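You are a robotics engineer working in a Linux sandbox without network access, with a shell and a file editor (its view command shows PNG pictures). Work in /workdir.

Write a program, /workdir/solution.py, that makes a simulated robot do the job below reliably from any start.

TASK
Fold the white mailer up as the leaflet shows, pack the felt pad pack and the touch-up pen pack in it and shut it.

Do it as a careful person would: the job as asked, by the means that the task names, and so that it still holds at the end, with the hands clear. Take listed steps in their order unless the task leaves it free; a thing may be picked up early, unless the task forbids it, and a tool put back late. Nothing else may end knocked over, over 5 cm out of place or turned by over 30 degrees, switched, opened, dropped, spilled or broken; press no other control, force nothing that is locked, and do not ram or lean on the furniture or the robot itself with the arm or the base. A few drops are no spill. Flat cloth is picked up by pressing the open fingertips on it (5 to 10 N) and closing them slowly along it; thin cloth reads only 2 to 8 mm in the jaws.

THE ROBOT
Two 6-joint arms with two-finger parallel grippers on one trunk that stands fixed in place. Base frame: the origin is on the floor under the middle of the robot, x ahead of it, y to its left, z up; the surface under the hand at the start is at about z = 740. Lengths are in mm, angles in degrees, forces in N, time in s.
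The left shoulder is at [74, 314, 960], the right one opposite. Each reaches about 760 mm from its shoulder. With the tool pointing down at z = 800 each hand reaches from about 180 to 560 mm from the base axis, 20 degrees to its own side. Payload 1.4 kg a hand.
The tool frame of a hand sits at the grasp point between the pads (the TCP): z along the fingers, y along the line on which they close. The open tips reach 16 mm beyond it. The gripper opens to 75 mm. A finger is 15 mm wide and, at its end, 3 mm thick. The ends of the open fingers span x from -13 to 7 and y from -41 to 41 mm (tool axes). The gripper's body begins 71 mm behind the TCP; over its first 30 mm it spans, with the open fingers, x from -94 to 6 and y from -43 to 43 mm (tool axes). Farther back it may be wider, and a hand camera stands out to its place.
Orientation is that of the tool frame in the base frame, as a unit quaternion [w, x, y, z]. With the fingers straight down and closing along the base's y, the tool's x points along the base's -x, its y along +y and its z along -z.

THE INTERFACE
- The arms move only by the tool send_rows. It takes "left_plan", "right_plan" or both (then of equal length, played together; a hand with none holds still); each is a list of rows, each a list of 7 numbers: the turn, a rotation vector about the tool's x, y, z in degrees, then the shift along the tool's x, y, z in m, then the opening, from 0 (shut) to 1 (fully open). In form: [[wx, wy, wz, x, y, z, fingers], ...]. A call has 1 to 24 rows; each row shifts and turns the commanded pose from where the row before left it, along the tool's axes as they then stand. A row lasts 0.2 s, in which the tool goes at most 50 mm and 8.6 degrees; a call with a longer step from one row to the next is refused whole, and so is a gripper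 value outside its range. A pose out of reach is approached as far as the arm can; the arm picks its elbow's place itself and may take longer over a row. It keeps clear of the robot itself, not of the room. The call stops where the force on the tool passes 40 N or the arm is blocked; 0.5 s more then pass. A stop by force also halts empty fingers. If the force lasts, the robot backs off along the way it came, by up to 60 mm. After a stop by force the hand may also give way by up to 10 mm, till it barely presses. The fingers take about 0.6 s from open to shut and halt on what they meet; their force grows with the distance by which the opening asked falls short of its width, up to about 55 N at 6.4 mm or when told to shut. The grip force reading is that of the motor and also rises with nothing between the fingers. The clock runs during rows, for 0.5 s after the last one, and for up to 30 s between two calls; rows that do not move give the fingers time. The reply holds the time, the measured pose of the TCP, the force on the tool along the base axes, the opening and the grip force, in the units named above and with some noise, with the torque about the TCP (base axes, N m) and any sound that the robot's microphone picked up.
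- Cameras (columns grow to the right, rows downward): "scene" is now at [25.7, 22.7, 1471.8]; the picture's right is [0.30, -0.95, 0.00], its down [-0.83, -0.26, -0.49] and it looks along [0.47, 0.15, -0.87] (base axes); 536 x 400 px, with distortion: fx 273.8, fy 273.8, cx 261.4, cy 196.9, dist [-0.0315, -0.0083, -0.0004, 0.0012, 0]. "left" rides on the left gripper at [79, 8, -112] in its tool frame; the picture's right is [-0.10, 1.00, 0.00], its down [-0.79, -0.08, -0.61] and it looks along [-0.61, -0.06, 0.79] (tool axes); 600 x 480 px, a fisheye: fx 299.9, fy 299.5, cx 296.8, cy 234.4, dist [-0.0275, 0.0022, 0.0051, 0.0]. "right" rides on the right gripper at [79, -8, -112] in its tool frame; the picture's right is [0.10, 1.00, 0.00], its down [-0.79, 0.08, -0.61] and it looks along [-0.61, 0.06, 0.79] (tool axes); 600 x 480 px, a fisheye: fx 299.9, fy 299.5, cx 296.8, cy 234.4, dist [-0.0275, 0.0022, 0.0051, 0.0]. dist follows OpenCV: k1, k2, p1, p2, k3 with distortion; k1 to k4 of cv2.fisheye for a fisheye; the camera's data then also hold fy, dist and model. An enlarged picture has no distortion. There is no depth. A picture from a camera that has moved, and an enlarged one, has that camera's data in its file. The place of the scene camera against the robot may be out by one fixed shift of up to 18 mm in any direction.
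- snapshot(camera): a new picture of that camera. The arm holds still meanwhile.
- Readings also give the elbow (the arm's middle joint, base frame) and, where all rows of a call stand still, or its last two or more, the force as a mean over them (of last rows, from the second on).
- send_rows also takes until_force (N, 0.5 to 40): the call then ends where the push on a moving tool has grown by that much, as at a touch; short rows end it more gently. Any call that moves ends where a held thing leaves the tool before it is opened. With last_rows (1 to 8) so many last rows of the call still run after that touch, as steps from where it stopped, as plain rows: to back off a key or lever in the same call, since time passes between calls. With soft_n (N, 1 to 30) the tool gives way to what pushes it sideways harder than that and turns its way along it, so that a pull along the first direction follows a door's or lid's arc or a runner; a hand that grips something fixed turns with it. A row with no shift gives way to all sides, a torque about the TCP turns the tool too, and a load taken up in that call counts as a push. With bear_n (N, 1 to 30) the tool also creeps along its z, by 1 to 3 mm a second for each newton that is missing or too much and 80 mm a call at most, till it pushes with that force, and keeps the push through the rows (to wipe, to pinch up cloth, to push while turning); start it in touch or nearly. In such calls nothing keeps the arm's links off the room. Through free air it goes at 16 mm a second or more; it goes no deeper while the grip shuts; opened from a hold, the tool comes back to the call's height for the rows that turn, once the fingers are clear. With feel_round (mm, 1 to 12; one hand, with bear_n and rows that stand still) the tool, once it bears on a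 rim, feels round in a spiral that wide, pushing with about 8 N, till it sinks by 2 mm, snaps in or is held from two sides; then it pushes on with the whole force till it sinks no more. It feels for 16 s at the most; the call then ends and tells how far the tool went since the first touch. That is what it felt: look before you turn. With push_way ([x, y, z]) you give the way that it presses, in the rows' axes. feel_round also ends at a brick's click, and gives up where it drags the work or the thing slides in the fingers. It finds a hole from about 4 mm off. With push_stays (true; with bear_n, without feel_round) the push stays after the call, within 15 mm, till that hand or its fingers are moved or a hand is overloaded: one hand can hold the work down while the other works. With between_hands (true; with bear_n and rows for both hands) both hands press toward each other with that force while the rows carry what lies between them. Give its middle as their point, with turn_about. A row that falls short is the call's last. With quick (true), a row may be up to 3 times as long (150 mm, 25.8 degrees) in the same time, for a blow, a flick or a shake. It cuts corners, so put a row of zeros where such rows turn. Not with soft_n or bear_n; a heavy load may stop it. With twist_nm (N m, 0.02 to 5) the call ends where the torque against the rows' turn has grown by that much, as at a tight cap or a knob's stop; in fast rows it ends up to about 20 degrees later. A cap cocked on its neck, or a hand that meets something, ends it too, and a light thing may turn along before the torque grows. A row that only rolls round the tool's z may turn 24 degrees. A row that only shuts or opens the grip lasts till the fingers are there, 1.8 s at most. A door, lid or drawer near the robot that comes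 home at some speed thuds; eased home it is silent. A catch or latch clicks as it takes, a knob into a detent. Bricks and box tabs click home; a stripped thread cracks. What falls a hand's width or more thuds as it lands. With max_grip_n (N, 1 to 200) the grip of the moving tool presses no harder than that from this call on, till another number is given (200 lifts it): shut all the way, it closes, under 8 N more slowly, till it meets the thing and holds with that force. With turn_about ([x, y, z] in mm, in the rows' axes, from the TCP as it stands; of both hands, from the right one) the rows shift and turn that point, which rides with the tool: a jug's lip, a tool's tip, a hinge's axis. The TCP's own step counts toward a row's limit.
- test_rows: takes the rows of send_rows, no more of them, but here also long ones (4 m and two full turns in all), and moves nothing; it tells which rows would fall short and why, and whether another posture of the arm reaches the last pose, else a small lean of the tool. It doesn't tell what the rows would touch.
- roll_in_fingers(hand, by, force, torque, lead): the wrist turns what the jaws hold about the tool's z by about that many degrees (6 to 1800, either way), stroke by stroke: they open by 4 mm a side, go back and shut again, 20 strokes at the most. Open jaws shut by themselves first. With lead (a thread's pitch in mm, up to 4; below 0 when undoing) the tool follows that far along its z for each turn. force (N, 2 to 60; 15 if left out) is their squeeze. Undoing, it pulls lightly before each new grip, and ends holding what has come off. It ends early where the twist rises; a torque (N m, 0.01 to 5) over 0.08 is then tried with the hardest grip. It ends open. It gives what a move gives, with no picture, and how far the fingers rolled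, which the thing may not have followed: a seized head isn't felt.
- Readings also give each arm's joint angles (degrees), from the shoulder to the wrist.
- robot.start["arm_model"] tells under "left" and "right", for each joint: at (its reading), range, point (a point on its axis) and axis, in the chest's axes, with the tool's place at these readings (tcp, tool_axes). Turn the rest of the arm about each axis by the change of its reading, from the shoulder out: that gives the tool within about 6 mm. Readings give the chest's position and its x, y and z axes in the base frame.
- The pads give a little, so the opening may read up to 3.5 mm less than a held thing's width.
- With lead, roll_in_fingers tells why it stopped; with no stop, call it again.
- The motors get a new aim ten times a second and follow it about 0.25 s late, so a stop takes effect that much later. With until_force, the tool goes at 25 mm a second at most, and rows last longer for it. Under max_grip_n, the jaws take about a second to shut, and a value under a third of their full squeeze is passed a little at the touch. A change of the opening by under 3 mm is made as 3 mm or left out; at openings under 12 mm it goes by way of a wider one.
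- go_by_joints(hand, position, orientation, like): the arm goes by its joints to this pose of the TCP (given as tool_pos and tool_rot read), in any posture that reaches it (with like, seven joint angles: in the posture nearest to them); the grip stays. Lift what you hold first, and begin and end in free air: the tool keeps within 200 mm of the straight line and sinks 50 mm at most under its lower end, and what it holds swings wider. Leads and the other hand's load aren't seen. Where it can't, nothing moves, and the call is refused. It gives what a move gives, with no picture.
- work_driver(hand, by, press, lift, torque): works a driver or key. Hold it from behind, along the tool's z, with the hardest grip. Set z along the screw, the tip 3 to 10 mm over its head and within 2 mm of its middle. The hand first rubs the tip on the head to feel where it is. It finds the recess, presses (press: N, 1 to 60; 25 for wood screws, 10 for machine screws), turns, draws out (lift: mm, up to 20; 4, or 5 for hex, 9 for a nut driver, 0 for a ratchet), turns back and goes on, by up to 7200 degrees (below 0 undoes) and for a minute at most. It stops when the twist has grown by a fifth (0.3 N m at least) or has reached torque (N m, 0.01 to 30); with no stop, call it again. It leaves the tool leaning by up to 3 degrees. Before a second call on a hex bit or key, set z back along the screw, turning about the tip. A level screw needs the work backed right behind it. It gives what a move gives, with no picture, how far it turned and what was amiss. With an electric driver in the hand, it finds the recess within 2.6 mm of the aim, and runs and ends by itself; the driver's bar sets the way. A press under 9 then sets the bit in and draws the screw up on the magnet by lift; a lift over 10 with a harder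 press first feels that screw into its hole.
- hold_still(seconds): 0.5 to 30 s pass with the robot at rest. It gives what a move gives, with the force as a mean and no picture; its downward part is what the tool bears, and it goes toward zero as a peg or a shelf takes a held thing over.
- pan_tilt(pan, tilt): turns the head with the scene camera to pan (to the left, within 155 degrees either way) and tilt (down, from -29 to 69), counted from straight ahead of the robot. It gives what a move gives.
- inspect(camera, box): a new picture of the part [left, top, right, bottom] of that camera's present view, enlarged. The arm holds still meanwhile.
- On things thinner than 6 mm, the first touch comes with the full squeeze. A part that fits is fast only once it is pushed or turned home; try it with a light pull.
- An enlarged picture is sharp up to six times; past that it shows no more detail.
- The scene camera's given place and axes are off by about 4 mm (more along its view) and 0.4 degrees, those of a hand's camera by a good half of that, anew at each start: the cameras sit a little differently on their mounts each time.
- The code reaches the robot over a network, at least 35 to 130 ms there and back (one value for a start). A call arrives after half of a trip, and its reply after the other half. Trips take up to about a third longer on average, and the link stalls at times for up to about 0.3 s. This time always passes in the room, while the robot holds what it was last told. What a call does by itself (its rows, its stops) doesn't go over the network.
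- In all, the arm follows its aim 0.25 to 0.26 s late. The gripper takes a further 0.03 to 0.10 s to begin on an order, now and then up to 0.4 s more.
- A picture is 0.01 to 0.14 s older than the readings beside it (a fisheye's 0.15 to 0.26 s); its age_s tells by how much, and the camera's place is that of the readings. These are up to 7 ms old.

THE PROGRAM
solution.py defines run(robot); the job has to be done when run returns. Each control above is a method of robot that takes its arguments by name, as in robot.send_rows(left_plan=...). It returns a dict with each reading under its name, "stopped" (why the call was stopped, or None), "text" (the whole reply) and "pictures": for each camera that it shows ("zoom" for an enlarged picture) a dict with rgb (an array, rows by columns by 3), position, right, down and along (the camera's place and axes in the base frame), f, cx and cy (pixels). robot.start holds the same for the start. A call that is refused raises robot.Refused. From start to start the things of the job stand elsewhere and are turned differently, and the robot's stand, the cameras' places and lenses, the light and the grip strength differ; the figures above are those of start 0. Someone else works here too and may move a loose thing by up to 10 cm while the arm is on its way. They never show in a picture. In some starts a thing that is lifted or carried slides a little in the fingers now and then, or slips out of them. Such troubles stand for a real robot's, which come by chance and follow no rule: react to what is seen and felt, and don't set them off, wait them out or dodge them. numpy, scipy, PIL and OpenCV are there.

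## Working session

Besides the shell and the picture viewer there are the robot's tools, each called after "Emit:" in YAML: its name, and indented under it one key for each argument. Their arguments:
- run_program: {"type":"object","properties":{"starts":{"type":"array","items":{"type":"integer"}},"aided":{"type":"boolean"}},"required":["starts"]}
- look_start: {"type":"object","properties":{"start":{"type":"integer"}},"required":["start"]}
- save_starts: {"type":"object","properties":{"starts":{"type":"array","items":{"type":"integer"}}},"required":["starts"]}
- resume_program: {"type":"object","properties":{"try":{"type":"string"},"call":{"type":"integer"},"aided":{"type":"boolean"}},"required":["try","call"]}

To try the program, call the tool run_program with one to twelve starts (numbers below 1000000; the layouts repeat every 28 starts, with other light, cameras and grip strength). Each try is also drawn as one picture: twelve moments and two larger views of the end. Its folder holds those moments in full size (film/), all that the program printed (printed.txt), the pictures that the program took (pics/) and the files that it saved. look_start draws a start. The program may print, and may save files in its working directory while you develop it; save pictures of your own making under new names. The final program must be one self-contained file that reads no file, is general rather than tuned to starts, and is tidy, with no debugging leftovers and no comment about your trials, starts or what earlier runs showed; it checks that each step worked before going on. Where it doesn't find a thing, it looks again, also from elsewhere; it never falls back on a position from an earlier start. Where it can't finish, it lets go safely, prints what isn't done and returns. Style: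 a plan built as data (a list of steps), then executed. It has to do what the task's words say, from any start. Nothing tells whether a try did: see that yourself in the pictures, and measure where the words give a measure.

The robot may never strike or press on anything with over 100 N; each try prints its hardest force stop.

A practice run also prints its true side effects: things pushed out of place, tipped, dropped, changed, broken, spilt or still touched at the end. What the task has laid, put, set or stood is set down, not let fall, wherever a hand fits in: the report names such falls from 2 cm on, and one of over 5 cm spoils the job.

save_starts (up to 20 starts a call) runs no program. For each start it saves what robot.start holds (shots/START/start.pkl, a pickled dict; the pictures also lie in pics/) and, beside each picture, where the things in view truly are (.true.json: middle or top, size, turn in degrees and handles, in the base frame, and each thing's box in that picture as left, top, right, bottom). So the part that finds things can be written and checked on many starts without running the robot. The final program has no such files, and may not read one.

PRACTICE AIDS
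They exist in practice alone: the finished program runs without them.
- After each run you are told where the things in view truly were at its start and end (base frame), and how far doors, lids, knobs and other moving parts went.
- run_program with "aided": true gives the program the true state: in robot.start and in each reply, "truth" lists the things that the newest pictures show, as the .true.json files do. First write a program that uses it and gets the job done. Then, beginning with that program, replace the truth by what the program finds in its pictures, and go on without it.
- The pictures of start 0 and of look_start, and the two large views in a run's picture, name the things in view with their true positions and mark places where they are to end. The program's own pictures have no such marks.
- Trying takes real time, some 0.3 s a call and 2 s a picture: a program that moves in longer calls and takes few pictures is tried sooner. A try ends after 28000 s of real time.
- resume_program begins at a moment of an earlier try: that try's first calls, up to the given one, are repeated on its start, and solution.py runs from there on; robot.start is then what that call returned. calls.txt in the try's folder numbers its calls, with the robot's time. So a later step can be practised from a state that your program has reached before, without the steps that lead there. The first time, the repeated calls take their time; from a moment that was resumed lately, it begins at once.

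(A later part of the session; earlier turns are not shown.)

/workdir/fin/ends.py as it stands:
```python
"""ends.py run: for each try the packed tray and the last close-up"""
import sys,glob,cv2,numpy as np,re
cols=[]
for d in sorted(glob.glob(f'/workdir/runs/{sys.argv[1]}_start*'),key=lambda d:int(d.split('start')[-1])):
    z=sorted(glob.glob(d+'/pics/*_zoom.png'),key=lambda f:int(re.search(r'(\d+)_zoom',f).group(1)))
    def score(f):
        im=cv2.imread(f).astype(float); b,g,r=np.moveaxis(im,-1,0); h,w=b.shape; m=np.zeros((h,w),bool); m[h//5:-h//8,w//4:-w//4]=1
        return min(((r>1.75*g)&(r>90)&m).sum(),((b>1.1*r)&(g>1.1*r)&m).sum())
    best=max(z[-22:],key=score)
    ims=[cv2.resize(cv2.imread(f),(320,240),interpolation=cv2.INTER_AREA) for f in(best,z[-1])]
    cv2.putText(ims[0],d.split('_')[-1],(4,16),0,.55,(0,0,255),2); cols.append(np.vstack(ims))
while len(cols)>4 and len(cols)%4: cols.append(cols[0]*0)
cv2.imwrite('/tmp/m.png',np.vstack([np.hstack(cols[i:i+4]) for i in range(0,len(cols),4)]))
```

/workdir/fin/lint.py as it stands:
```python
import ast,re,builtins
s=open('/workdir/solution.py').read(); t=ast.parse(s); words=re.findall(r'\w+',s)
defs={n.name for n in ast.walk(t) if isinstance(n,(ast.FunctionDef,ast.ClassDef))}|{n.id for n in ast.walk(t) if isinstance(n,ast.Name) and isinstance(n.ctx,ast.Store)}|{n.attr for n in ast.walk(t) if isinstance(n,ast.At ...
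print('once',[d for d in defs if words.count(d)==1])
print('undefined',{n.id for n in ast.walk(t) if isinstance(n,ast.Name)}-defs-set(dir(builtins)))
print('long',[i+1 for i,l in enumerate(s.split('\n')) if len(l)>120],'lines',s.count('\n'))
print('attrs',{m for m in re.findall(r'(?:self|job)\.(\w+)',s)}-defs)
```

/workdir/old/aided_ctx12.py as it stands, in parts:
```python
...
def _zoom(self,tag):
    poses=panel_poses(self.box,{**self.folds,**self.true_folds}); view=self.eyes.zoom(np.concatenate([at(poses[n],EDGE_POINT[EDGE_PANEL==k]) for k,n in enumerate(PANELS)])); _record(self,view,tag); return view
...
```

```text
truly, at the start (base frame, mm): white mailer middle [427.0, 117.0, 741.0], turned -70.0 degrees; felt pad pack middle [538.0, -166.0, 748.0], turned 150.0 degrees; white mailer inside top [431.0, 118.0, 743.0], turned -70.0 degrees; touch-up pen pack middle [549.0, 360.0, 748.0], turned 42.0 degrees; white mailer left inner wall middle [365.0, 292.0, 741.0], turned to -0.0 degrees (shut 90.0, open 0.0); white mailer left wall top middle [375.0, 263.0, 741.0], turned to -0.0 degrees (shut 90.0, open 0.0); mailer leaflet middle [734.0, -315.0, 873.0], turned -86.0 degrees; white mailer left outer wall middle [386.0, 232.0, 741.0], turned to -0.0 degrees (shut 90.0, open 0.0); white mailer left front ear middle [315.0, 196.0, 741.0], turned to -0.0 degrees (shut 90.0, open 0.0); black mini drawer middle [402.0, -842.0, 762.0], turned -86.0 degrees; white mailer left back ear middle [464.0, 249.0, 741.0], turned to 0.0 degrees (shut 90.0, open 0.0)
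truly, at the end (base frame, mm): white mailer middle [436.0, 30.0, 741.0], turned -86.0 degrees; touch-up pen pack middle [422.0, 28.0, 751.0], turned -87.0 degrees; white mailer left wall top middle [430.0, 120.0, 800.0], turned to 80.9 degrees (shut 90.0, open 0.0); white mailer left front ear middle [400.0, 117.0, 769.0], turned to 89.4 degrees (shut 90.0, open 0.0); white mailer left outer wall middle [429.0, 123.0, 771.0], turned to 89.6 degrees (shut 90.0, open 0.0); white mailer left inner wall middle [430.0, 116.0, 772.0], turned to 98.3 degrees (shut 90.0, open 0.0); white mailer left lid wing middle [431.0, 111.0, 776.0], turned to 90.9 degrees (shut 90.0, open 0.0); white mailer right wall top middle [442.0, -60.0, 800.0], turned to 81.3 degrees (shut 90.0, open 0.0); white mailer right outer wall middle [442.0, -64.0, 771.0], turned to 89.6 degrees (shut 90.0, open 0.0); white mailer right inner wall middle [442.0, -57.0, 772.0], turned to 97.9 degrees (shut 90.0, open 0.0); white mailer right lid wing middle [443.0, -52.0, 776.0], turned to 89.3 degrees (shut 90.0, open 0.0)
truly, parts that move: white mailer left inner wall turns from 90 (shut) to 0 (open) degrees: -0 at the start, -0.1 to 110.5 on the way, 98.3 at the end; white mailer left wall top turns from 90 (shut) to 0 (open) degrees: -0 at the start, -0 to 98.7 on the way, 80.9 at the end; white mailer left outer wall turns from 90 (shut) to 0 (open) degrees: -0 at the start, -0 to 90.5 on the way, 89.6 at the end; white mailer left front ear turns from 90 (shut) to 0 (open) degrees: -0 at the start, -24.5 to 171.9 on the way, 89.4 at the end; white mailer left back ear turns from 90 (shut) to 0 (open) degrees: 0 at the start, -25.5 to 170.8 on the way, 89.5 at the end; white mailer left lid wing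 turns from 90 (shut) to 0 (open) degrees: 0 at the start, -15.8 to 155.4 on the way, 90.9 at the end; white mailer front wall turns from 90 (shut) to 0 (open) degrees: 0 at the start, 0 to 145.1 on the way, 89.3 at the end; white mailer back wall turns from 90 (shut) to 0 (open) degrees: -0 at the start, -0 to 146.9 on the way, 91.2 at the end
lay the pen pack aside: the pen pack was moved, or the fingers missed it
lay the pen pack aside: stopped in row 10 (left hand): the held thing left the tool; the commanded pose is now the measured one
pack the pen pack: stopped in row 11 (left hand): the held thing left the tool; the commanded pose is now the measured one
The mailer is folded, packed and shut.

start 113: the program ran to its end; ended at 1200 s after 530 calls; force stops 0; side effects: none; picture: runs/142_start113/film.png
truly, at the start (base frame, mm): white mailer middle [542.0, 71.0, 741.0], turned 142.0 degrees; felt pad pack middle [510.0, -299.0, 748.0], turned 133.0 degrees; white mailer inside top [540.0, 67.0, 743.0], turned 142.0 degrees; touch-up pen pack middle [498.0, 348.0, 748.0], turned 124.0 degrees; white mailer tuck flap middle [396.0, -113.0, 741.0], turned to -0.0 degrees (shut 90.0, open 0.0); white mailer right lid wing middle [362.0, 10.0, 741.0], turned to 0.0 degrees (shut 90.0, open 0.0); white mailer lid middle [443.0, -54.0, 741.0], turned to -0.0 degrees (shut 90.0, open 0.0); white mailer right back ear middle [405.0, 79.0, 741.0], turned to 0.0 degrees (shut 90.0, open 0.0); white mailer back wall middle [492.0, 7.0, 741.0], turned to -0.0 degrees (shut 90.0, open 0.0); white mailer left lid wing middle [523.0, -119.0, 741.0], turned to 0.0 degrees (shut 90.0, open 0.0); white mailer left back ear middle [581.0, -61.0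, 741.0], turned to 0.0 degrees (shut 90.0, open 0.0); white mailer right outer wall middle [446.0, 147.0, 741.0], turned to -0.0 degrees (shut 90.0, open 0.0); white mailer right wall top middle [421.0, 167.0, 741.0], turned to -0.0 degrees (shut 90.0, open 0.0); white mailer right inner wall middle [396.0, 186.0, 741.0], turned to -0.0 degrees (shut 90.0, open 0.0); white mailer left outer wall middle [638.0, -6.0, 741.0], turned to -0.0 degrees (shut 90.0, open 0.0); white mailer left wall top middle [663.0, -26.0, 741.0], turned to -0.0 degrees (shut 90.0, open 0.0)
truly, at the end (base frame, mm): white mailer middle [446.0, 3.0, 741.0], turned -90.0 degrees; touch-up pen pack middle [431.0, 2.0, 751.0], turned 88.0 degrees; white mailer left wall top middle [446.0, 94.0, 800.0], turned to 81.0 degrees (shut 90.0, open 0.0); white mailer left front ear middle [416.0, 93.0, 769.0], turned to 89.4 degrees (shut 90.0, open 0.0); white mailer left outer wall middle [446.0, 97.0, 771.0], turned to 89.6 degrees (shut 90.0, open 0.0); white mailer left inner wall middle [446.0, 90.0, 772.0], turned to 98.2 degrees (shut 90.0, open 0.0); white mailer left lid wing middle [447.0, 85.0, 776.0], turned to 91.7 degrees (shut 90.0, open 0.0); white mailer right wall top middle [446.0, -87.0, 800.0], turned to 82.3 degrees (shut 90.0, open 0.0); white mailer right front ear middle [417.0, -87.0, 769.0], turned to 89.4 degrees (shut 90.0, open 0.0); white mailer right outer wall middle [446.0, -90.0, 771.0], turned to 89.6 degrees (shut 90.0, open 0.0); white mailer right inner wall middle [446.0, -83.0, 772.0], turned to 96.9 degrees (shut 90.0, open 0.0); white mailer right lid wing middle [447.0, -79.0, 776.0], turned to 89.0 degrees (shut 90.0, open 0.0); white mailer right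 back ear middle [474.0, -87.0, 769.0], turned to 89.5 degrees (shut 90.0, open 0.0)
truly, parts that move: white mailer tuck flap turns from 90 (shut) to 0 (open) degrees: -0 at the start, -0 to 144.2 on the way, 88.2 at the end; white mailer right lid wing turns from 90 (shut) to 0 (open) degrees: 0 at the start, 0 to 152 on the way, 89 at the end; white mailer lid turns from 90 (shut) to 0 (open) degrees: -0 at the start, -3.6 to 91.5 on the way, 91.4 at the end; white mailer right back ear turns from 90 (shut) to 0 (open) degrees: 0 at the start, -25 to 172 on the way, 89.5 at the end; white mailer back wall turns from 90 (shut) to 0 (open) degrees: -0 at the start, -0 to 146.7 on the way, 91.2 at the end; white mailer left lid wing turns from 90 (shut) to 0 (open) degrees: 0 at the start, -13 to 156.7 on the way, 91.7 at the end; white mailer left back ear turns from 90 (shut) to 0 (open) degrees: 0 at the start, -25 to 169.6 on the way, 89.5 at the end; white mailer right outer wall turns from 90 (shut) to 0 (open) degrees: -0 at the start, -1.3 to 90.6 on the way, 89.6 at the end
The mailer is folded, packed and shut.

start 114: the program ran to its end; ended at 1201 s after 552 calls; force stops 0; side effects: none; picture: runs/142_start114/film.png
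truly, at the start (base frame, mm): white mailer middle [473.0, 109.0, 741.0], turned 153.0 degrees; felt pad pack middle [327.0, -202.0, 748.0], turned 114.0 degrees; white mailer inside top [471.0, 105.0, 743.0], turned 153.0 degrees; touch-up pen pack middle [601.0, 351.0, 748.0], turned -141.0 degrees; white mailer tuck flap middle [364.0, -100.0, 741.0], turned to -0.0 degrees (shut 90.0, open 0.0); white mailer right inner wall middle [307.0, 195.0, 741.0], turned to -0.0 degrees (shut 90.0, open 0.0); white mailer right wall top middle [335.0, 180.0, 741.0], turned to -0.0 degrees (shut 90.0, open 0.0); white mailer lid middle [399.0, -33.0, 741.0], turned to -0.0 degrees (shut 90.0, open 0.0); white mailer right lid wing middle [307.0, 14.0, 741.0], turned to 0.0 degrees (shut 90.0, open 0.0); white mailer right outer wall middle [364.0, 165.0, 741.0], turned to -0.0 degrees (shut 90.0, open 0.0); white mailer right front ear middle [409.0, 231.0, 741.0], turned to -0.0 degrees (shut 90.0, open 0.0); white mailer back wall middle [435.0, 37.0, 741.0], turned to -0.0 degrees (shut 90.0, open 0.0); white mailer right back ear middle [336.0, 90.0, 741.0], turned to 0.0 degrees (shut 90.0, open 0.0); white mailer left lid wing middle [490.0, -81.0, 741.0], turned to 0.0 degrees (shut 90.0, open 0.0); white mailer front wall middle [509.0, 180.0, 741.0], turned to 0.0 degrees (shut 90.0, open 0.0); white mailer left back ear middle [536.0, -13.0, 741.0], turned to 0.0 degrees (shut 90.0, open 0.0)
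truly, at the end (base frame, mm): white mailer middle [436.0, 14.0, 741.0], turned -91.0 degrees; touch-up pen pack middle [422.0, 12.0, 751.0], turned 87.0 degrees; white mailer left front ear middle [409.0, 105.0, 769.0], turned to 89.5 degrees (shut 90.0, open 0.0); white mailer left wall top middle [438.0, 104.0, 800.0], turned to 80.9 degrees (shut 90.0, open 0.0); white mailer left outer wall middle [438.0, 107.0, 771.0], turned to 89.6 degrees (shut 90.0, open 0.0); white mailer right wall top middle [433.0, -76.0, 800.0], turned to 83.0 degrees (shut 90.0, open 0.0); white mailer right front ear middle [404.0, -75.0, 769.0], turned to 89.5 degrees (shut 90.0, open 0.0); white mailer left inner wall middle [438.0, 100.0, 772.0], turned to 98.3 degrees (shut 90.0, open 0.0); white mailer left lid wing middle [439.0, 96.0, 776.0], turned to 89.9 degrees (shut 90.0, open 0.0); white mailer right outer wall middle [433.0, -80.0, 771.0], turned to 89.6 degrees (shut 90.0, open 0.0); white mailer right inner wall middle [434.0, -73.0, 772.0], turned to 96.2 degrees (shut 90.0, open 0.0); white mailer right lid wing middle [435.0, -69.0, 776.0], turned to 89.0 degrees (shut 90.0, open 0.0); white mailer right back ear middle [462.0, -77.0, 769.0], turned to 89.5 degrees (shut 90.0, open 0.0)
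truly, parts that move: white mailer tuck flap turns from 90 (shut) to 0 (open) degrees: -0 at the start, -0 to 146.7 on the way, 88.1 at the end; white mailer right inner wall turns from 90 (shut) to 0 (open) degrees: -0 at the start, -0 to 111 on the way, 96.2 at the end; white mailer right wall top turns from 90 (shut) to 0 (open) degrees: -0 at the start, -0.4 to 98.5 on the way, 83 at the end; white mailer lid turns from 90 (shut) to 0 (open) degrees: -0 at the start, -2.6 to 91.5 on the way, 91.4 at the end; white mailer right lid wing turns from 90 (shut) to 0 (open) degrees: 0 at the start, 0 to 147.1 on the way, 89 at the end; white mailer right outer wall turns from 90 (shut) to 0 (open) degrees: -0 at the start, -0.5 to 90.6 on the way, 89.6 at the end; white mailer right front ear turns from 90 (shut) to 0 (open) degrees: -0 at the start, -24.9 to 172 on the way, 89.5 at the end; white mailer back wall turns from 90 (shut) to 0 (open) degrees: -0 at the start, -0 to 147.8 on the way, 91.2 at the end
The mailer is folded, packed and shut.

start 115: the program ran to its end; ended at 1212 s after 486 calls; force stops 0; side effects: none; picture: runs/142_start115/film.png
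truly, at the start (base frame, mm): white mailer middle [491.0, -15.0, 741.0], turned -90.0 degrees; felt pad pack middle [324.0, -464.0, 748.0], turned 105.0 degrees; white mailer inside top [495.0, -15.0, 743.0], turned -90.0 degrees; touch-up pen pack middle [476.0, 286.0, 748.0], turned -143.0 degrees; white mailer left front ear middle [413.0, 98.0, 741.0], turned to -0.0 degrees (shut 90.0, open 0.0); white mailer front wall middle [411.0, -15.0, 741.0], turned to 0.0 degrees (shut 90.0, open 0.0); white mailer left outer wall middle [492.0, 107.0, 741.0], turned to -0.0 degrees (shut 90.0, open 0.0); white mailer left wall top middle [492.0, 140.0, 741.0], turned to -0.0 degrees (shut 90.0, open 0.0); white mailer left inner wall middle [492.0, 171.0, 741.0], turned to -0.0 degrees (shut 90.0, open 0.0); white mailer right front ear middle [411.0, -127.0, 741.0], turned to -0.0 degrees (shut 90.0, open 0.0); white mailer left back ear middle [571.0, 97.0, 741.0], turned to 0.0 degrees (shut 90.0, open 0.0); white mailer back wall middle [572.0, -16.0, 741.0], turned to -0.0 degrees (shut 90.0, open 0.0); white mailer right outer wall middle [490.0, -138.0, 741.0], turned to -0.0 degrees (shut 90.0, open 0.0); white mailer right wall top middle [490.0, -170.0, 741.0], turned to -0.0 degrees (shut 90.0, open 0.0); mailer leaflet middle [643.0, -448.0, 873.0], turned -85.0 degrees; white mailer right back ear middle [569.0, -128.0, 741.0], turned to 0.0 degrees (shut 90.0, open 0.0)
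truly, at the end (base frame, mm): white mailer middle [438.0, 47.0, 741.0], turned -89.0 degrees; white mailer inside top [442.0, 48.0, 743.0], turned -89.0 degrees; touch-up pen pack middle [420.0, 46.0, 751.0], turned 90.0 degrees; white mailer left wall top middle [436.0, 138.0, 800.0], turned to 80.7 degrees (shut 90.0, open 0.0); white mailer left front ear middle [407.0, 137.0, 769.0], turned to 89.4 degrees (shut 90.0, open 0.0); white mailer left outer wall middle [436.0, 141.0, 771.0], turned to 89.6 degrees (shut 90.0, open 0.0); mailer leaflet middle [643.0, -448.0, 873.0], turned -85.0 degrees; white mailer left inner wall middle [436.0, 134.0, 772.0], turned to 98.5 degrees (shut 90.0, open 0.0); white mailer left lid wing middle [437.0, 129.0, 777.0], turned to 90.6 degrees (shut 90.0, open 0.0); white mailer right wall top middle [439.0, -43.0, 800.0], turned to 83.8 degrees (shut 90.0, open 0.0); white mailer right front ear middle [409.0, -43.0, 769.0], turned to 89.5 degrees (shut 90.0, open 0.0); white mailer right outer wall middle [439.0, -46.0, 771.0], turned to 89.5 degrees (shut 90.0, open 0.0); white mailer front wall middle [386.0, 47.0, 770.0], turned to 89.3 degrees (shut 90.0, open 0.0); white mailer tuck flap middle [389.0, 47.0, 771.0], turned to 88.9 degrees (shut 90.0, open 0.0); white mailer right inner wall middle [439.0, -39.0, 772.0], turned to 95.5 degrees (shut 90.0, open 0.0); white mailer lid middle [438.0, 48.0, 798.0], turned to 90.7 degrees (shut 90.0, open 0.0)
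truly, parts that move: white mailer left front ear turns from 90 (shut) to 0 (open) degrees: -0 at the start, -27.4 to 171.5 on the way, 89.4 at the end; white mailer front wall turns from 90 (shut) to 0 (open) degrees: 0 at the start, 0 to 146.1 on the way, 89.3 at the end; white mailer left outer wall turns from 90 (shut) to 0 (open) degrees: -0 at the start, -0.1 to 90.4 on the way, 89.6 at the end; white mailer left wall top turns from 90 (shut) to 0 (open) degrees: -0 at the start, -0 to 98.4 on the way, 80.7 at the end; white mailer left inner wall turns from 90 (shut) to 0 (open) degrees: -0 at the start, -0 to 110.2 on the way, 98.5 at the end; white mailer right front ear turns from 90 (shut) to 0 (open) degrees: -0 at the start, -27.4 to 172 on the way, 89.5 at the end; white mailer left back ear turns from 90 (shut) to 0 (open) degrees: 0 at the start, -26.5 to 170.3 on the way, 89.4 at the end; white mailer back wall turns from 90 (shut) to 0 (open) degrees: -0 at the start, -0 to 147.2 on the way, 91.1 at the end
shut the lid: the tuck does not go into the tray
The mailer is folded, packed and shut.

start 117: the program ran to its end; ended at 1231 s after 566 calls; force stops 0; side effects: none; picture: runs/142_start117/film.png
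truly, at the start (base frame, mm): white mailer middle [447.0, 50.0, 741.0], turned 22.0 degrees; felt pad pack middle [486.0, -395.0, 748.0], turned 175.0 degrees; white mailer inside top [445.0, 53.0, 743.0], turned 22.0 degrees; touch-up pen pack middle [675.0, 275.0, 748.0], turned 46.0 degrees; white mailer tuck flap middle [359.0, 267.0, 741.0], turned to -0.0 degrees (shut 90.0, open 0.0); white mailer lid middle [387.0, 198.0, 741.0], turned to -0.0 degrees (shut 90.0, open 0.0); mailer leaflet middle [674.0, -412.0, 873.0], turned -91.0 degrees; white mailer left lid wing middle [292.0, 159.0, 741.0], turned to 0.0 degrees (shut 90.0, open 0.0); white mailer right lid wing middle [483.0, 236.0, 741.0], turned to 0.0 degrees (shut 90.0, open 0.0); white mailer back wall middle [417.0, 124.0, 741.0], turned to -0.0 degrees (shut 90.0, open 0.0); white mailer left back ear middle [313.0, 81.0, 741.0], turned to 0.0 degrees (shut 90.0, open 0.0)
truly, at the end (base frame, mm): white mailer middle [442.0, 12.0, 741.0], turned -88.0 degrees; touch-up pen pack middle [428.0, 9.0, 751.0], turned -89.0 degrees; white mailer left wall top middle [438.0, 102.0, 800.0], turned to 83.3 degrees (shut 90.0, open 0.0); white mailer left front ear middle [409.0, 101.0, 769.0], turned to 89.4 degrees (shut 90.0, open 0.0); white mailer left outer wall middle [438.0, 106.0, 771.0], turned to 89.6 degrees (shut 90.0, open 0.0); white mailer left inner wall middle [439.0, 98.0, 772.0], turned to 95.9 degrees (shut 90.0, open 0.0); white mailer left lid wing middle [440.0, 94.0, 776.0], turned to 89.5 degrees (shut 90.0, open 0.0); white mailer right wall top middle [446.0, -78.0, 800.0], turned to 82.2 degrees (shut 90.0, open 0.0); mailer leaflet middle [674.0, -412.0, 873.0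], turned -91.0 degrees; white mailer right outer wall middle [446.0, -81.0, 771.0], turned to 89.6 degrees (shut 90.0, open 0.0); white mailer right inner wall middle [445.0, -74.0, 772.0], turned to 97.0 degrees (shut 90.0, open 0.0); white mailer right lid wing middle [446.0, -70.0, 776.0], turned to 89.0 degrees (shut 90.0, open 0.0)
truly, parts that move: white mailer tuck flap turns from 90 (shut) to 0 (open) degrees: -0 at the start, -0 to 145.2 on the way, 88.2 at the end; white mailer lid turns from 90 (shut) to 0 (open) degrees: -0 at the start, -2.9 to 91.4 on the way, 91.4 at the end; white mailer left lid wing turns from 90 (shut) to 0 (open) degrees: 0 at the start, -15.8 to 153 on the way, 89.5 at the end; white mailer right lid wing turns from 90 (shut) to 0 (open) degrees: 0 at the start, 0 to 150.9 on the way, 89 at the end; white mailer back wall turns from 90 (shut) to 0 (open) degrees: -0 at the start, -0 to 147.6 on the way, 91.3 at the end; white mailer left back ear turns from 90 (shut) to 0 (open) degrees: 0 at the start, -27.8 to 171.1 on the way, 89.4 at the end; white mailer right back ear turns from 90 (shut) to 0 (open) degrees: 0 at the start, -27.8 to 172 on the way, 89.5 at the end; white mailer left front ear turns from 90 (shut) to 0 (open) degrees: -0 at the start, -26.2 to 168.7 on the way, 89.4 at the end
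The mailer is folded, packed and shut.

start 132: the program ran to its end; ended at 1271 s after 567 calls; force stops 0; side effects: none; picture: runs/142_start132/film.png
truly, at the start (base frame, mm): white mailer middle [528.0, 44.0, 741.0], turned 40.0 degrees; felt pad pack middle [432.0, -225.0, 748.0], turned 134.0 degrees; white mailer inside top [525.0, 47.0, 743.0], turned 40.0 degrees; touch-up pen pack middle [622.0, 403.0, 748.0], turned 130.0 degrees; white mailer left inner wall middle [384.0, -75.0, 741.0], turned to -0.0 degrees (shut 90.0, open 0.0); white mailer left wall top middle [408.0, -55.0, 741.0], turned to -0.0 degrees (shut 90.0, open 0.0); white mailer left outer wall middle [433.0, -35.0, 741.0], turned to -0.0 degrees (shut 90.0, open 0.0); white mailer left back ear middle [391.0, 33.0, 741.0], turned to 0.0 degrees (shut 90.0, open 0.0); white mailer left front ear middle [492.0, -89.0, 741.0], turned to -0.0 degrees (shut 90.0, open 0.0); white mailer left lid wing middle [346.0, 101.0, 741.0], turned to 0.0 degrees (shut 90.0, open 0.0); white mailer back wall middle [476.0, 106.0, 741.0], turned to -0.0 degrees (shut 90.0, open 0.0); white mailer front wall middle [579.0, -18.0, 741.0], turned to 0.0 degrees (shut 90.0, open 0.0); white mailer lid middle [426.0, 166.0, 741.0], turned to -0.0 degrees (shut 90.0, open 0.0); white mailer tuck flap middle [378.0, 224.0, 741.0], turned to -0.0 degrees (shut 90.0, open 0.0); white mailer right back ear middle [564.0, 176.0, 741.0], turned to 0.0 degrees (shut 90.0, open 0.0); white mailer right outer wall middle [622.0, 122.0, 741.0], turned to -0.0 degrees (shut 90.0, open 0.0)
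truly, at the end (base frame, mm): white mailer middle [456.0, 37.0, 741.0], turned -89.0 degrees; touch-up pen pack middle [441.0, 36.0, 751.0], turned 90.0 degrees; white mailer left wall top middle [455.0, 127.0, 800.0], turned to 80.2 degrees (shut 90.0, open 0.0); white mailer left front ear middle [425.0, 126.0, 769.0], turned to 89.5 degrees (shut 90.0, open 0.0); white mailer left outer wall middle [455.0, 130.0, 771.0], turned to 89.6 degrees (shut 90.0, open 0.0); white mailer left inner wall middle [455.0, 123.0, 772.0], turned to 99.0 degrees (shut 90.0, open 0.0); white mailer left lid wing middle [456.0, 119.0, 776.0], turned to 89.2 degrees (shut 90.0, open 0.0); white mailer right front ear middle [428.0, -54.0, 769.0], turned to 89.4 degrees (shut 90.0, open 0.0); white mailer right wall top middle [458.0, -53.0, 800.0], turned to 82.4 degrees (shut 90.0, open 0.0); white mailer front wall middle [404.0, 36.0, 770.0], turned to 89.2 degrees (shut 90.0, open 0.0); white mailer tuck flap middle [407.0, 36.0, 769.0], turned to 88.1 degrees (shut 90.0, open 0.0)
truly, parts that move: white mailer left inner wall turns from 90 (shut) to 0 (open) degrees: -0 at the start, -0 to 110.1 on the way, 99 at the end; white mailer left wall top turns from 90 (shut) to 0 (open) degrees: -0 at the start, -0 to 98.4 on the way, 80.2 at the end; white mailer left outer wall turns from 90 (shut) to 0 (open) degrees: -0 at the start, -0 to 90.5 on the way, 89.6 at the end; white mailer left back ear turns from 90 (shut) to 0 (open) degrees: 0 at the start, -27.3 to 171.4 on the way, 89.5 at the end; white mailer left front ear turns from 90 (shut) to 0 (open) degrees: -0 at the start, -27.6 to 172 on the way, 89.5 at the end; white mailer left lid wing turns from 90 (shut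) to 0 (open) degrees: 0 at the start, -16 to 152.5 on the way, 89.2 at the end; white mailer back wall turns from 90 (shut) to 0 (open) degrees: -0 at the start, -0 to 147.5 on the way, 91.2 at the end; white mailer front wall turns from 90 (shut) to 0 (open) degrees: 0 at the start, 0 to 146.2 on the way, 89.2 at the end
The mailer is folded, packed and shut.
```

```bash
cd /workdir && python fin/ends.py 142
```

```text
(no output)
```

View /tmp/m.png

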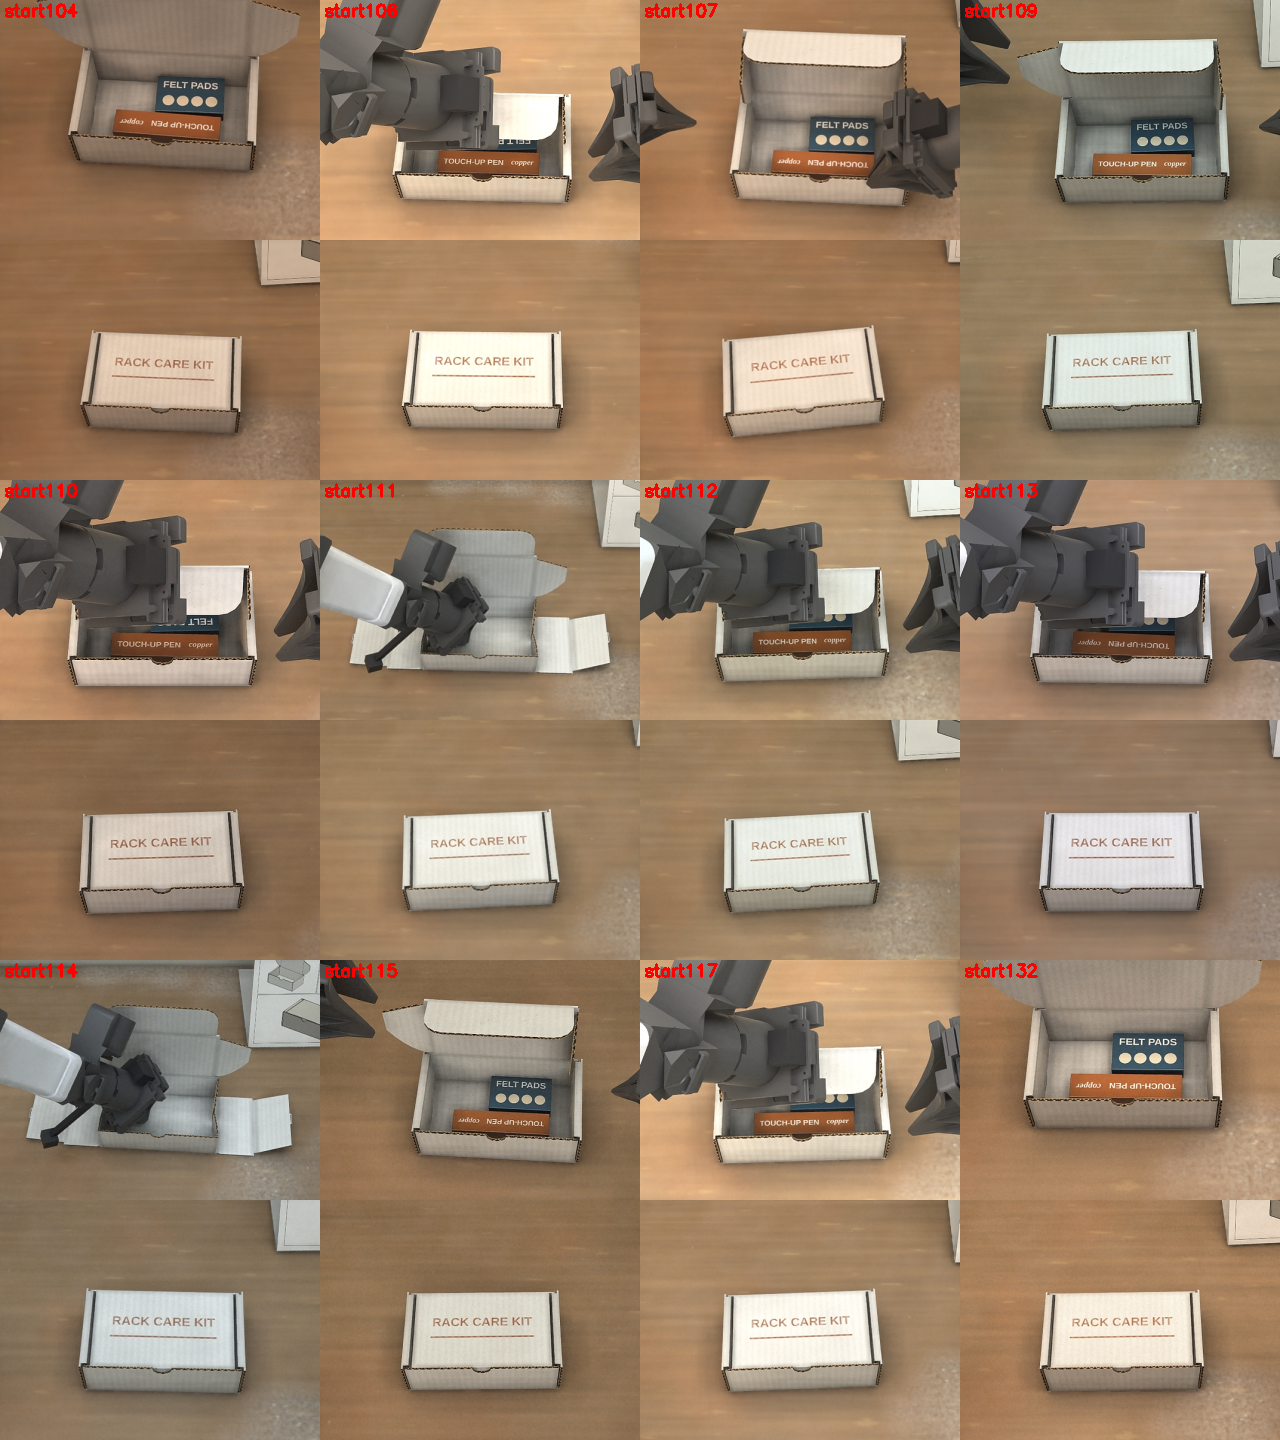

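```bash
cd /workdir && python - <<'E'
import glob,cv2,numpy as np
rows=[]
for r in ('142_start111','142_start114'):
    fs=sorted(glob.glob(f'runs/{r}/pics/*_zoom.png'))[-20:]
    def pen(f):
        im=cv2.imread(f).astype('f4'); b,g,rr=np.moveaxis(im,-1,0); return ((b>1.35*rr)&(b>40)).sum()
    best=sorted(sorted(fs,key=pen)[-6:])[-3:]+fs[-1:]
    rows.append(np.hstack([cv2.resize(cv2.imread(f),(402,300)) for f in best]))
cv2.imwrite('/tmp/m.png',np.vstack(rows))
E
cmp solution.py old/final_i.py && echo same; python fin/lint.py; grep -nE "open\(|imread|imwrite|truth|self\.log|pickle|start [0-9]|TODO" solution.py; grep -n "^import\|^from\|print(" solution.py; sed -n 1,14p solution.py; tail -75 solution.py; grep -ci "click" runs/142_start111/calls.txt
```

```text
same
once []
undefined set()
long [] lines 2110
attrs set()
6:import collections
7:import contextlib
8:import functools
9:import heapq
10:import itertools
11:import re
13:import cv2
14:import numpy as np
15:from scipy.ndimage import map_coordinates
16:from scipy.optimize import least_squares
17:from scipy.spatial.transform import Rotation
2094:            print(f'{step.title}: {trouble}')
2104:            print('Not done:', '; '.join(later.title for later in PLAN[k:]))
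2107:        print('The mailer is folded, packed and shut.')
"""Fold the white mailer as its leaflet shows, pack the felt pad pack and the pen pack in it and shut it.

PLAN, at the end of this file, lists the steps. Each is checked in the head camera's picture and done again if need be.
Lengths are in mm, angles in degrees and forces in N. A pose is a 4 x 4 matrix.
"""
import collections
import contextlib
import functools
import heapq
import itertools
import re

import cv2
import numpy as np
def pack(name, hand):
    return Step(f'pack the {name}', Job.pack_in, (name, hand), lambda job: name in job.packed)


def spread(side):
    return Step(f'bend the {side} wing back', Job.spread_wing, (side,), lambda job: job.folds[side + ' wing'] < 6,
                {side + ' wing': range(-30, 40, 3)})


def side_wall(side):
    outer, top, inner = (f'{side} {name}' for name in ('outer', 'top', 'inner'))
    return [Step(f'lift the {side} flap', Job.lift_flap, (side,), lambda job: job.flap_height(side) > 14,
                 {top: range(0, 50, 6), inner: range(0, 40, 8), outer: range(0, 20, 6)}),
            Step(f'roll the {side} flap over', Job.roll_flap, (side,), lambda job: side in job.locked,
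                 {outer: range(0, 91, 9), top: range(0, 91, 16), inner: range(0, 101, 20)})]


PLAN = [
    Step('find the mailer', Job.survey, (), lambda job: job.place is not None),
    Step('calibrate the arms', Job.calibrate, (), lambda job: job.calibrations > 0),
    park('felt pad pack', 'right'),
    park('pen pack', 'left'),
    Step('slide the mailer between the hands', Job.slide_blank, (), Job.in_place),
    Step('calibrate the arms there', Job.calibrate, (), lambda job: job.calibrations > 1),
    park('felt pad pack', 'right'),
    park('pen pack', 'left'),
    Step('raise the front wall', Job.raise_front, ('right',), lambda job: job.folds['front'] >= 30,
         {'front': range(0, 120, 5), 'back': range(0, 50, 10), 'floor': range(0, 45, 10)}),
    fold('fold the front wall up', Job.push_front, ('right',), 'front', 78, (20, 120)),
    fold('raise the back wall', Job.push_back, ('left', 'side of floor', 98), 'back', 44, (10, 110)),
    fold('fold the back wall up', Job.push_back, ('left', 'flap', 158), 'back', 78, (10, 110)),
    *map(spread, HANDS),
    *[fold(f'fold the {side} {wall} ear in', Job.fold_ear, (side, wall), f'{side} {wall} ear', 86, (-30, 120))
      for side in HANDS for wall in ('front', 'back')],
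    fold('square the front wall', Job.square_wall, ('left', 'front'), 'front', 83, (55, 110)),
    fold('square the back wall', Job.square_wall, ('left', 'back'), 'back', 84, (55, 110)),
    *side_wall('right'),
    *side_wall('left'),
    pack('felt pad pack', 'right'),
    pack('pen pack', 'left'),
    fold('fold the tuck in', Job.fold_tuck, ('right',), 'tuck', 64, (-10, 120)),
    fold('fold the right wing in', Job.fold_wing, ('right',), 'right wing', 83, (-20, 120)),
    fold('fold the left wing in', Job.fold_wing, ('left',), 'left wing', 83, (-20, 120)),
    Step('shut the lid', Job.shut_lid, ('left',), Job.is_shut, {'lid': range(-4, 95, 4), 'tuck': range(45, 111, 8)}),
]


def carry_out(job, step):
    """Do a step, and again if need be, till its result is seen. Tells whether it was."""
    job.loose = step.loose
    for job.tries in range(TRIES):
        if step.done(job):
            return True
        try:
            step.action(job, *[job.rig.arms.get(word, word) for word in step.arguments])
            if step.loose:
                job.look()
        except (Trouble, job.rig.robot.Refused) as trouble:
            print(f'{step.title}: {trouble}')
            with contextlib.suppress(Trouble, job.rig.robot.Refused):
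                job.recover()
    return step.done(job)


def run(robot):
    job = Job(robot)
    for k, step in enumerate(PLAN):
        if not carry_out(job, step):
            print('Not done:', '; '.join(later.title for later in PLAN[k:]))
            break
    else:
        print('The mailer is folded, packed and shut.')
    with contextlib.suppress(Trouble, robot.Refused):
        job.recover()
        job.clear_view()
0
```

View /tmp/m.png

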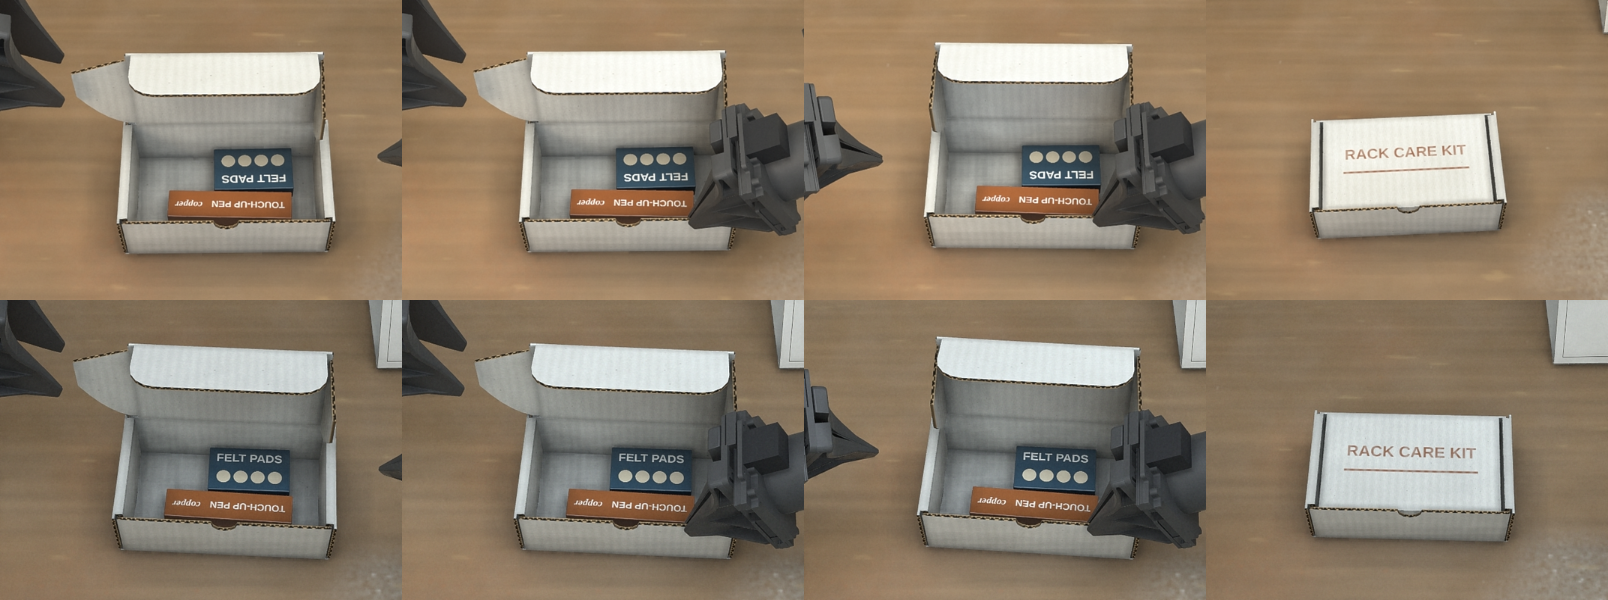

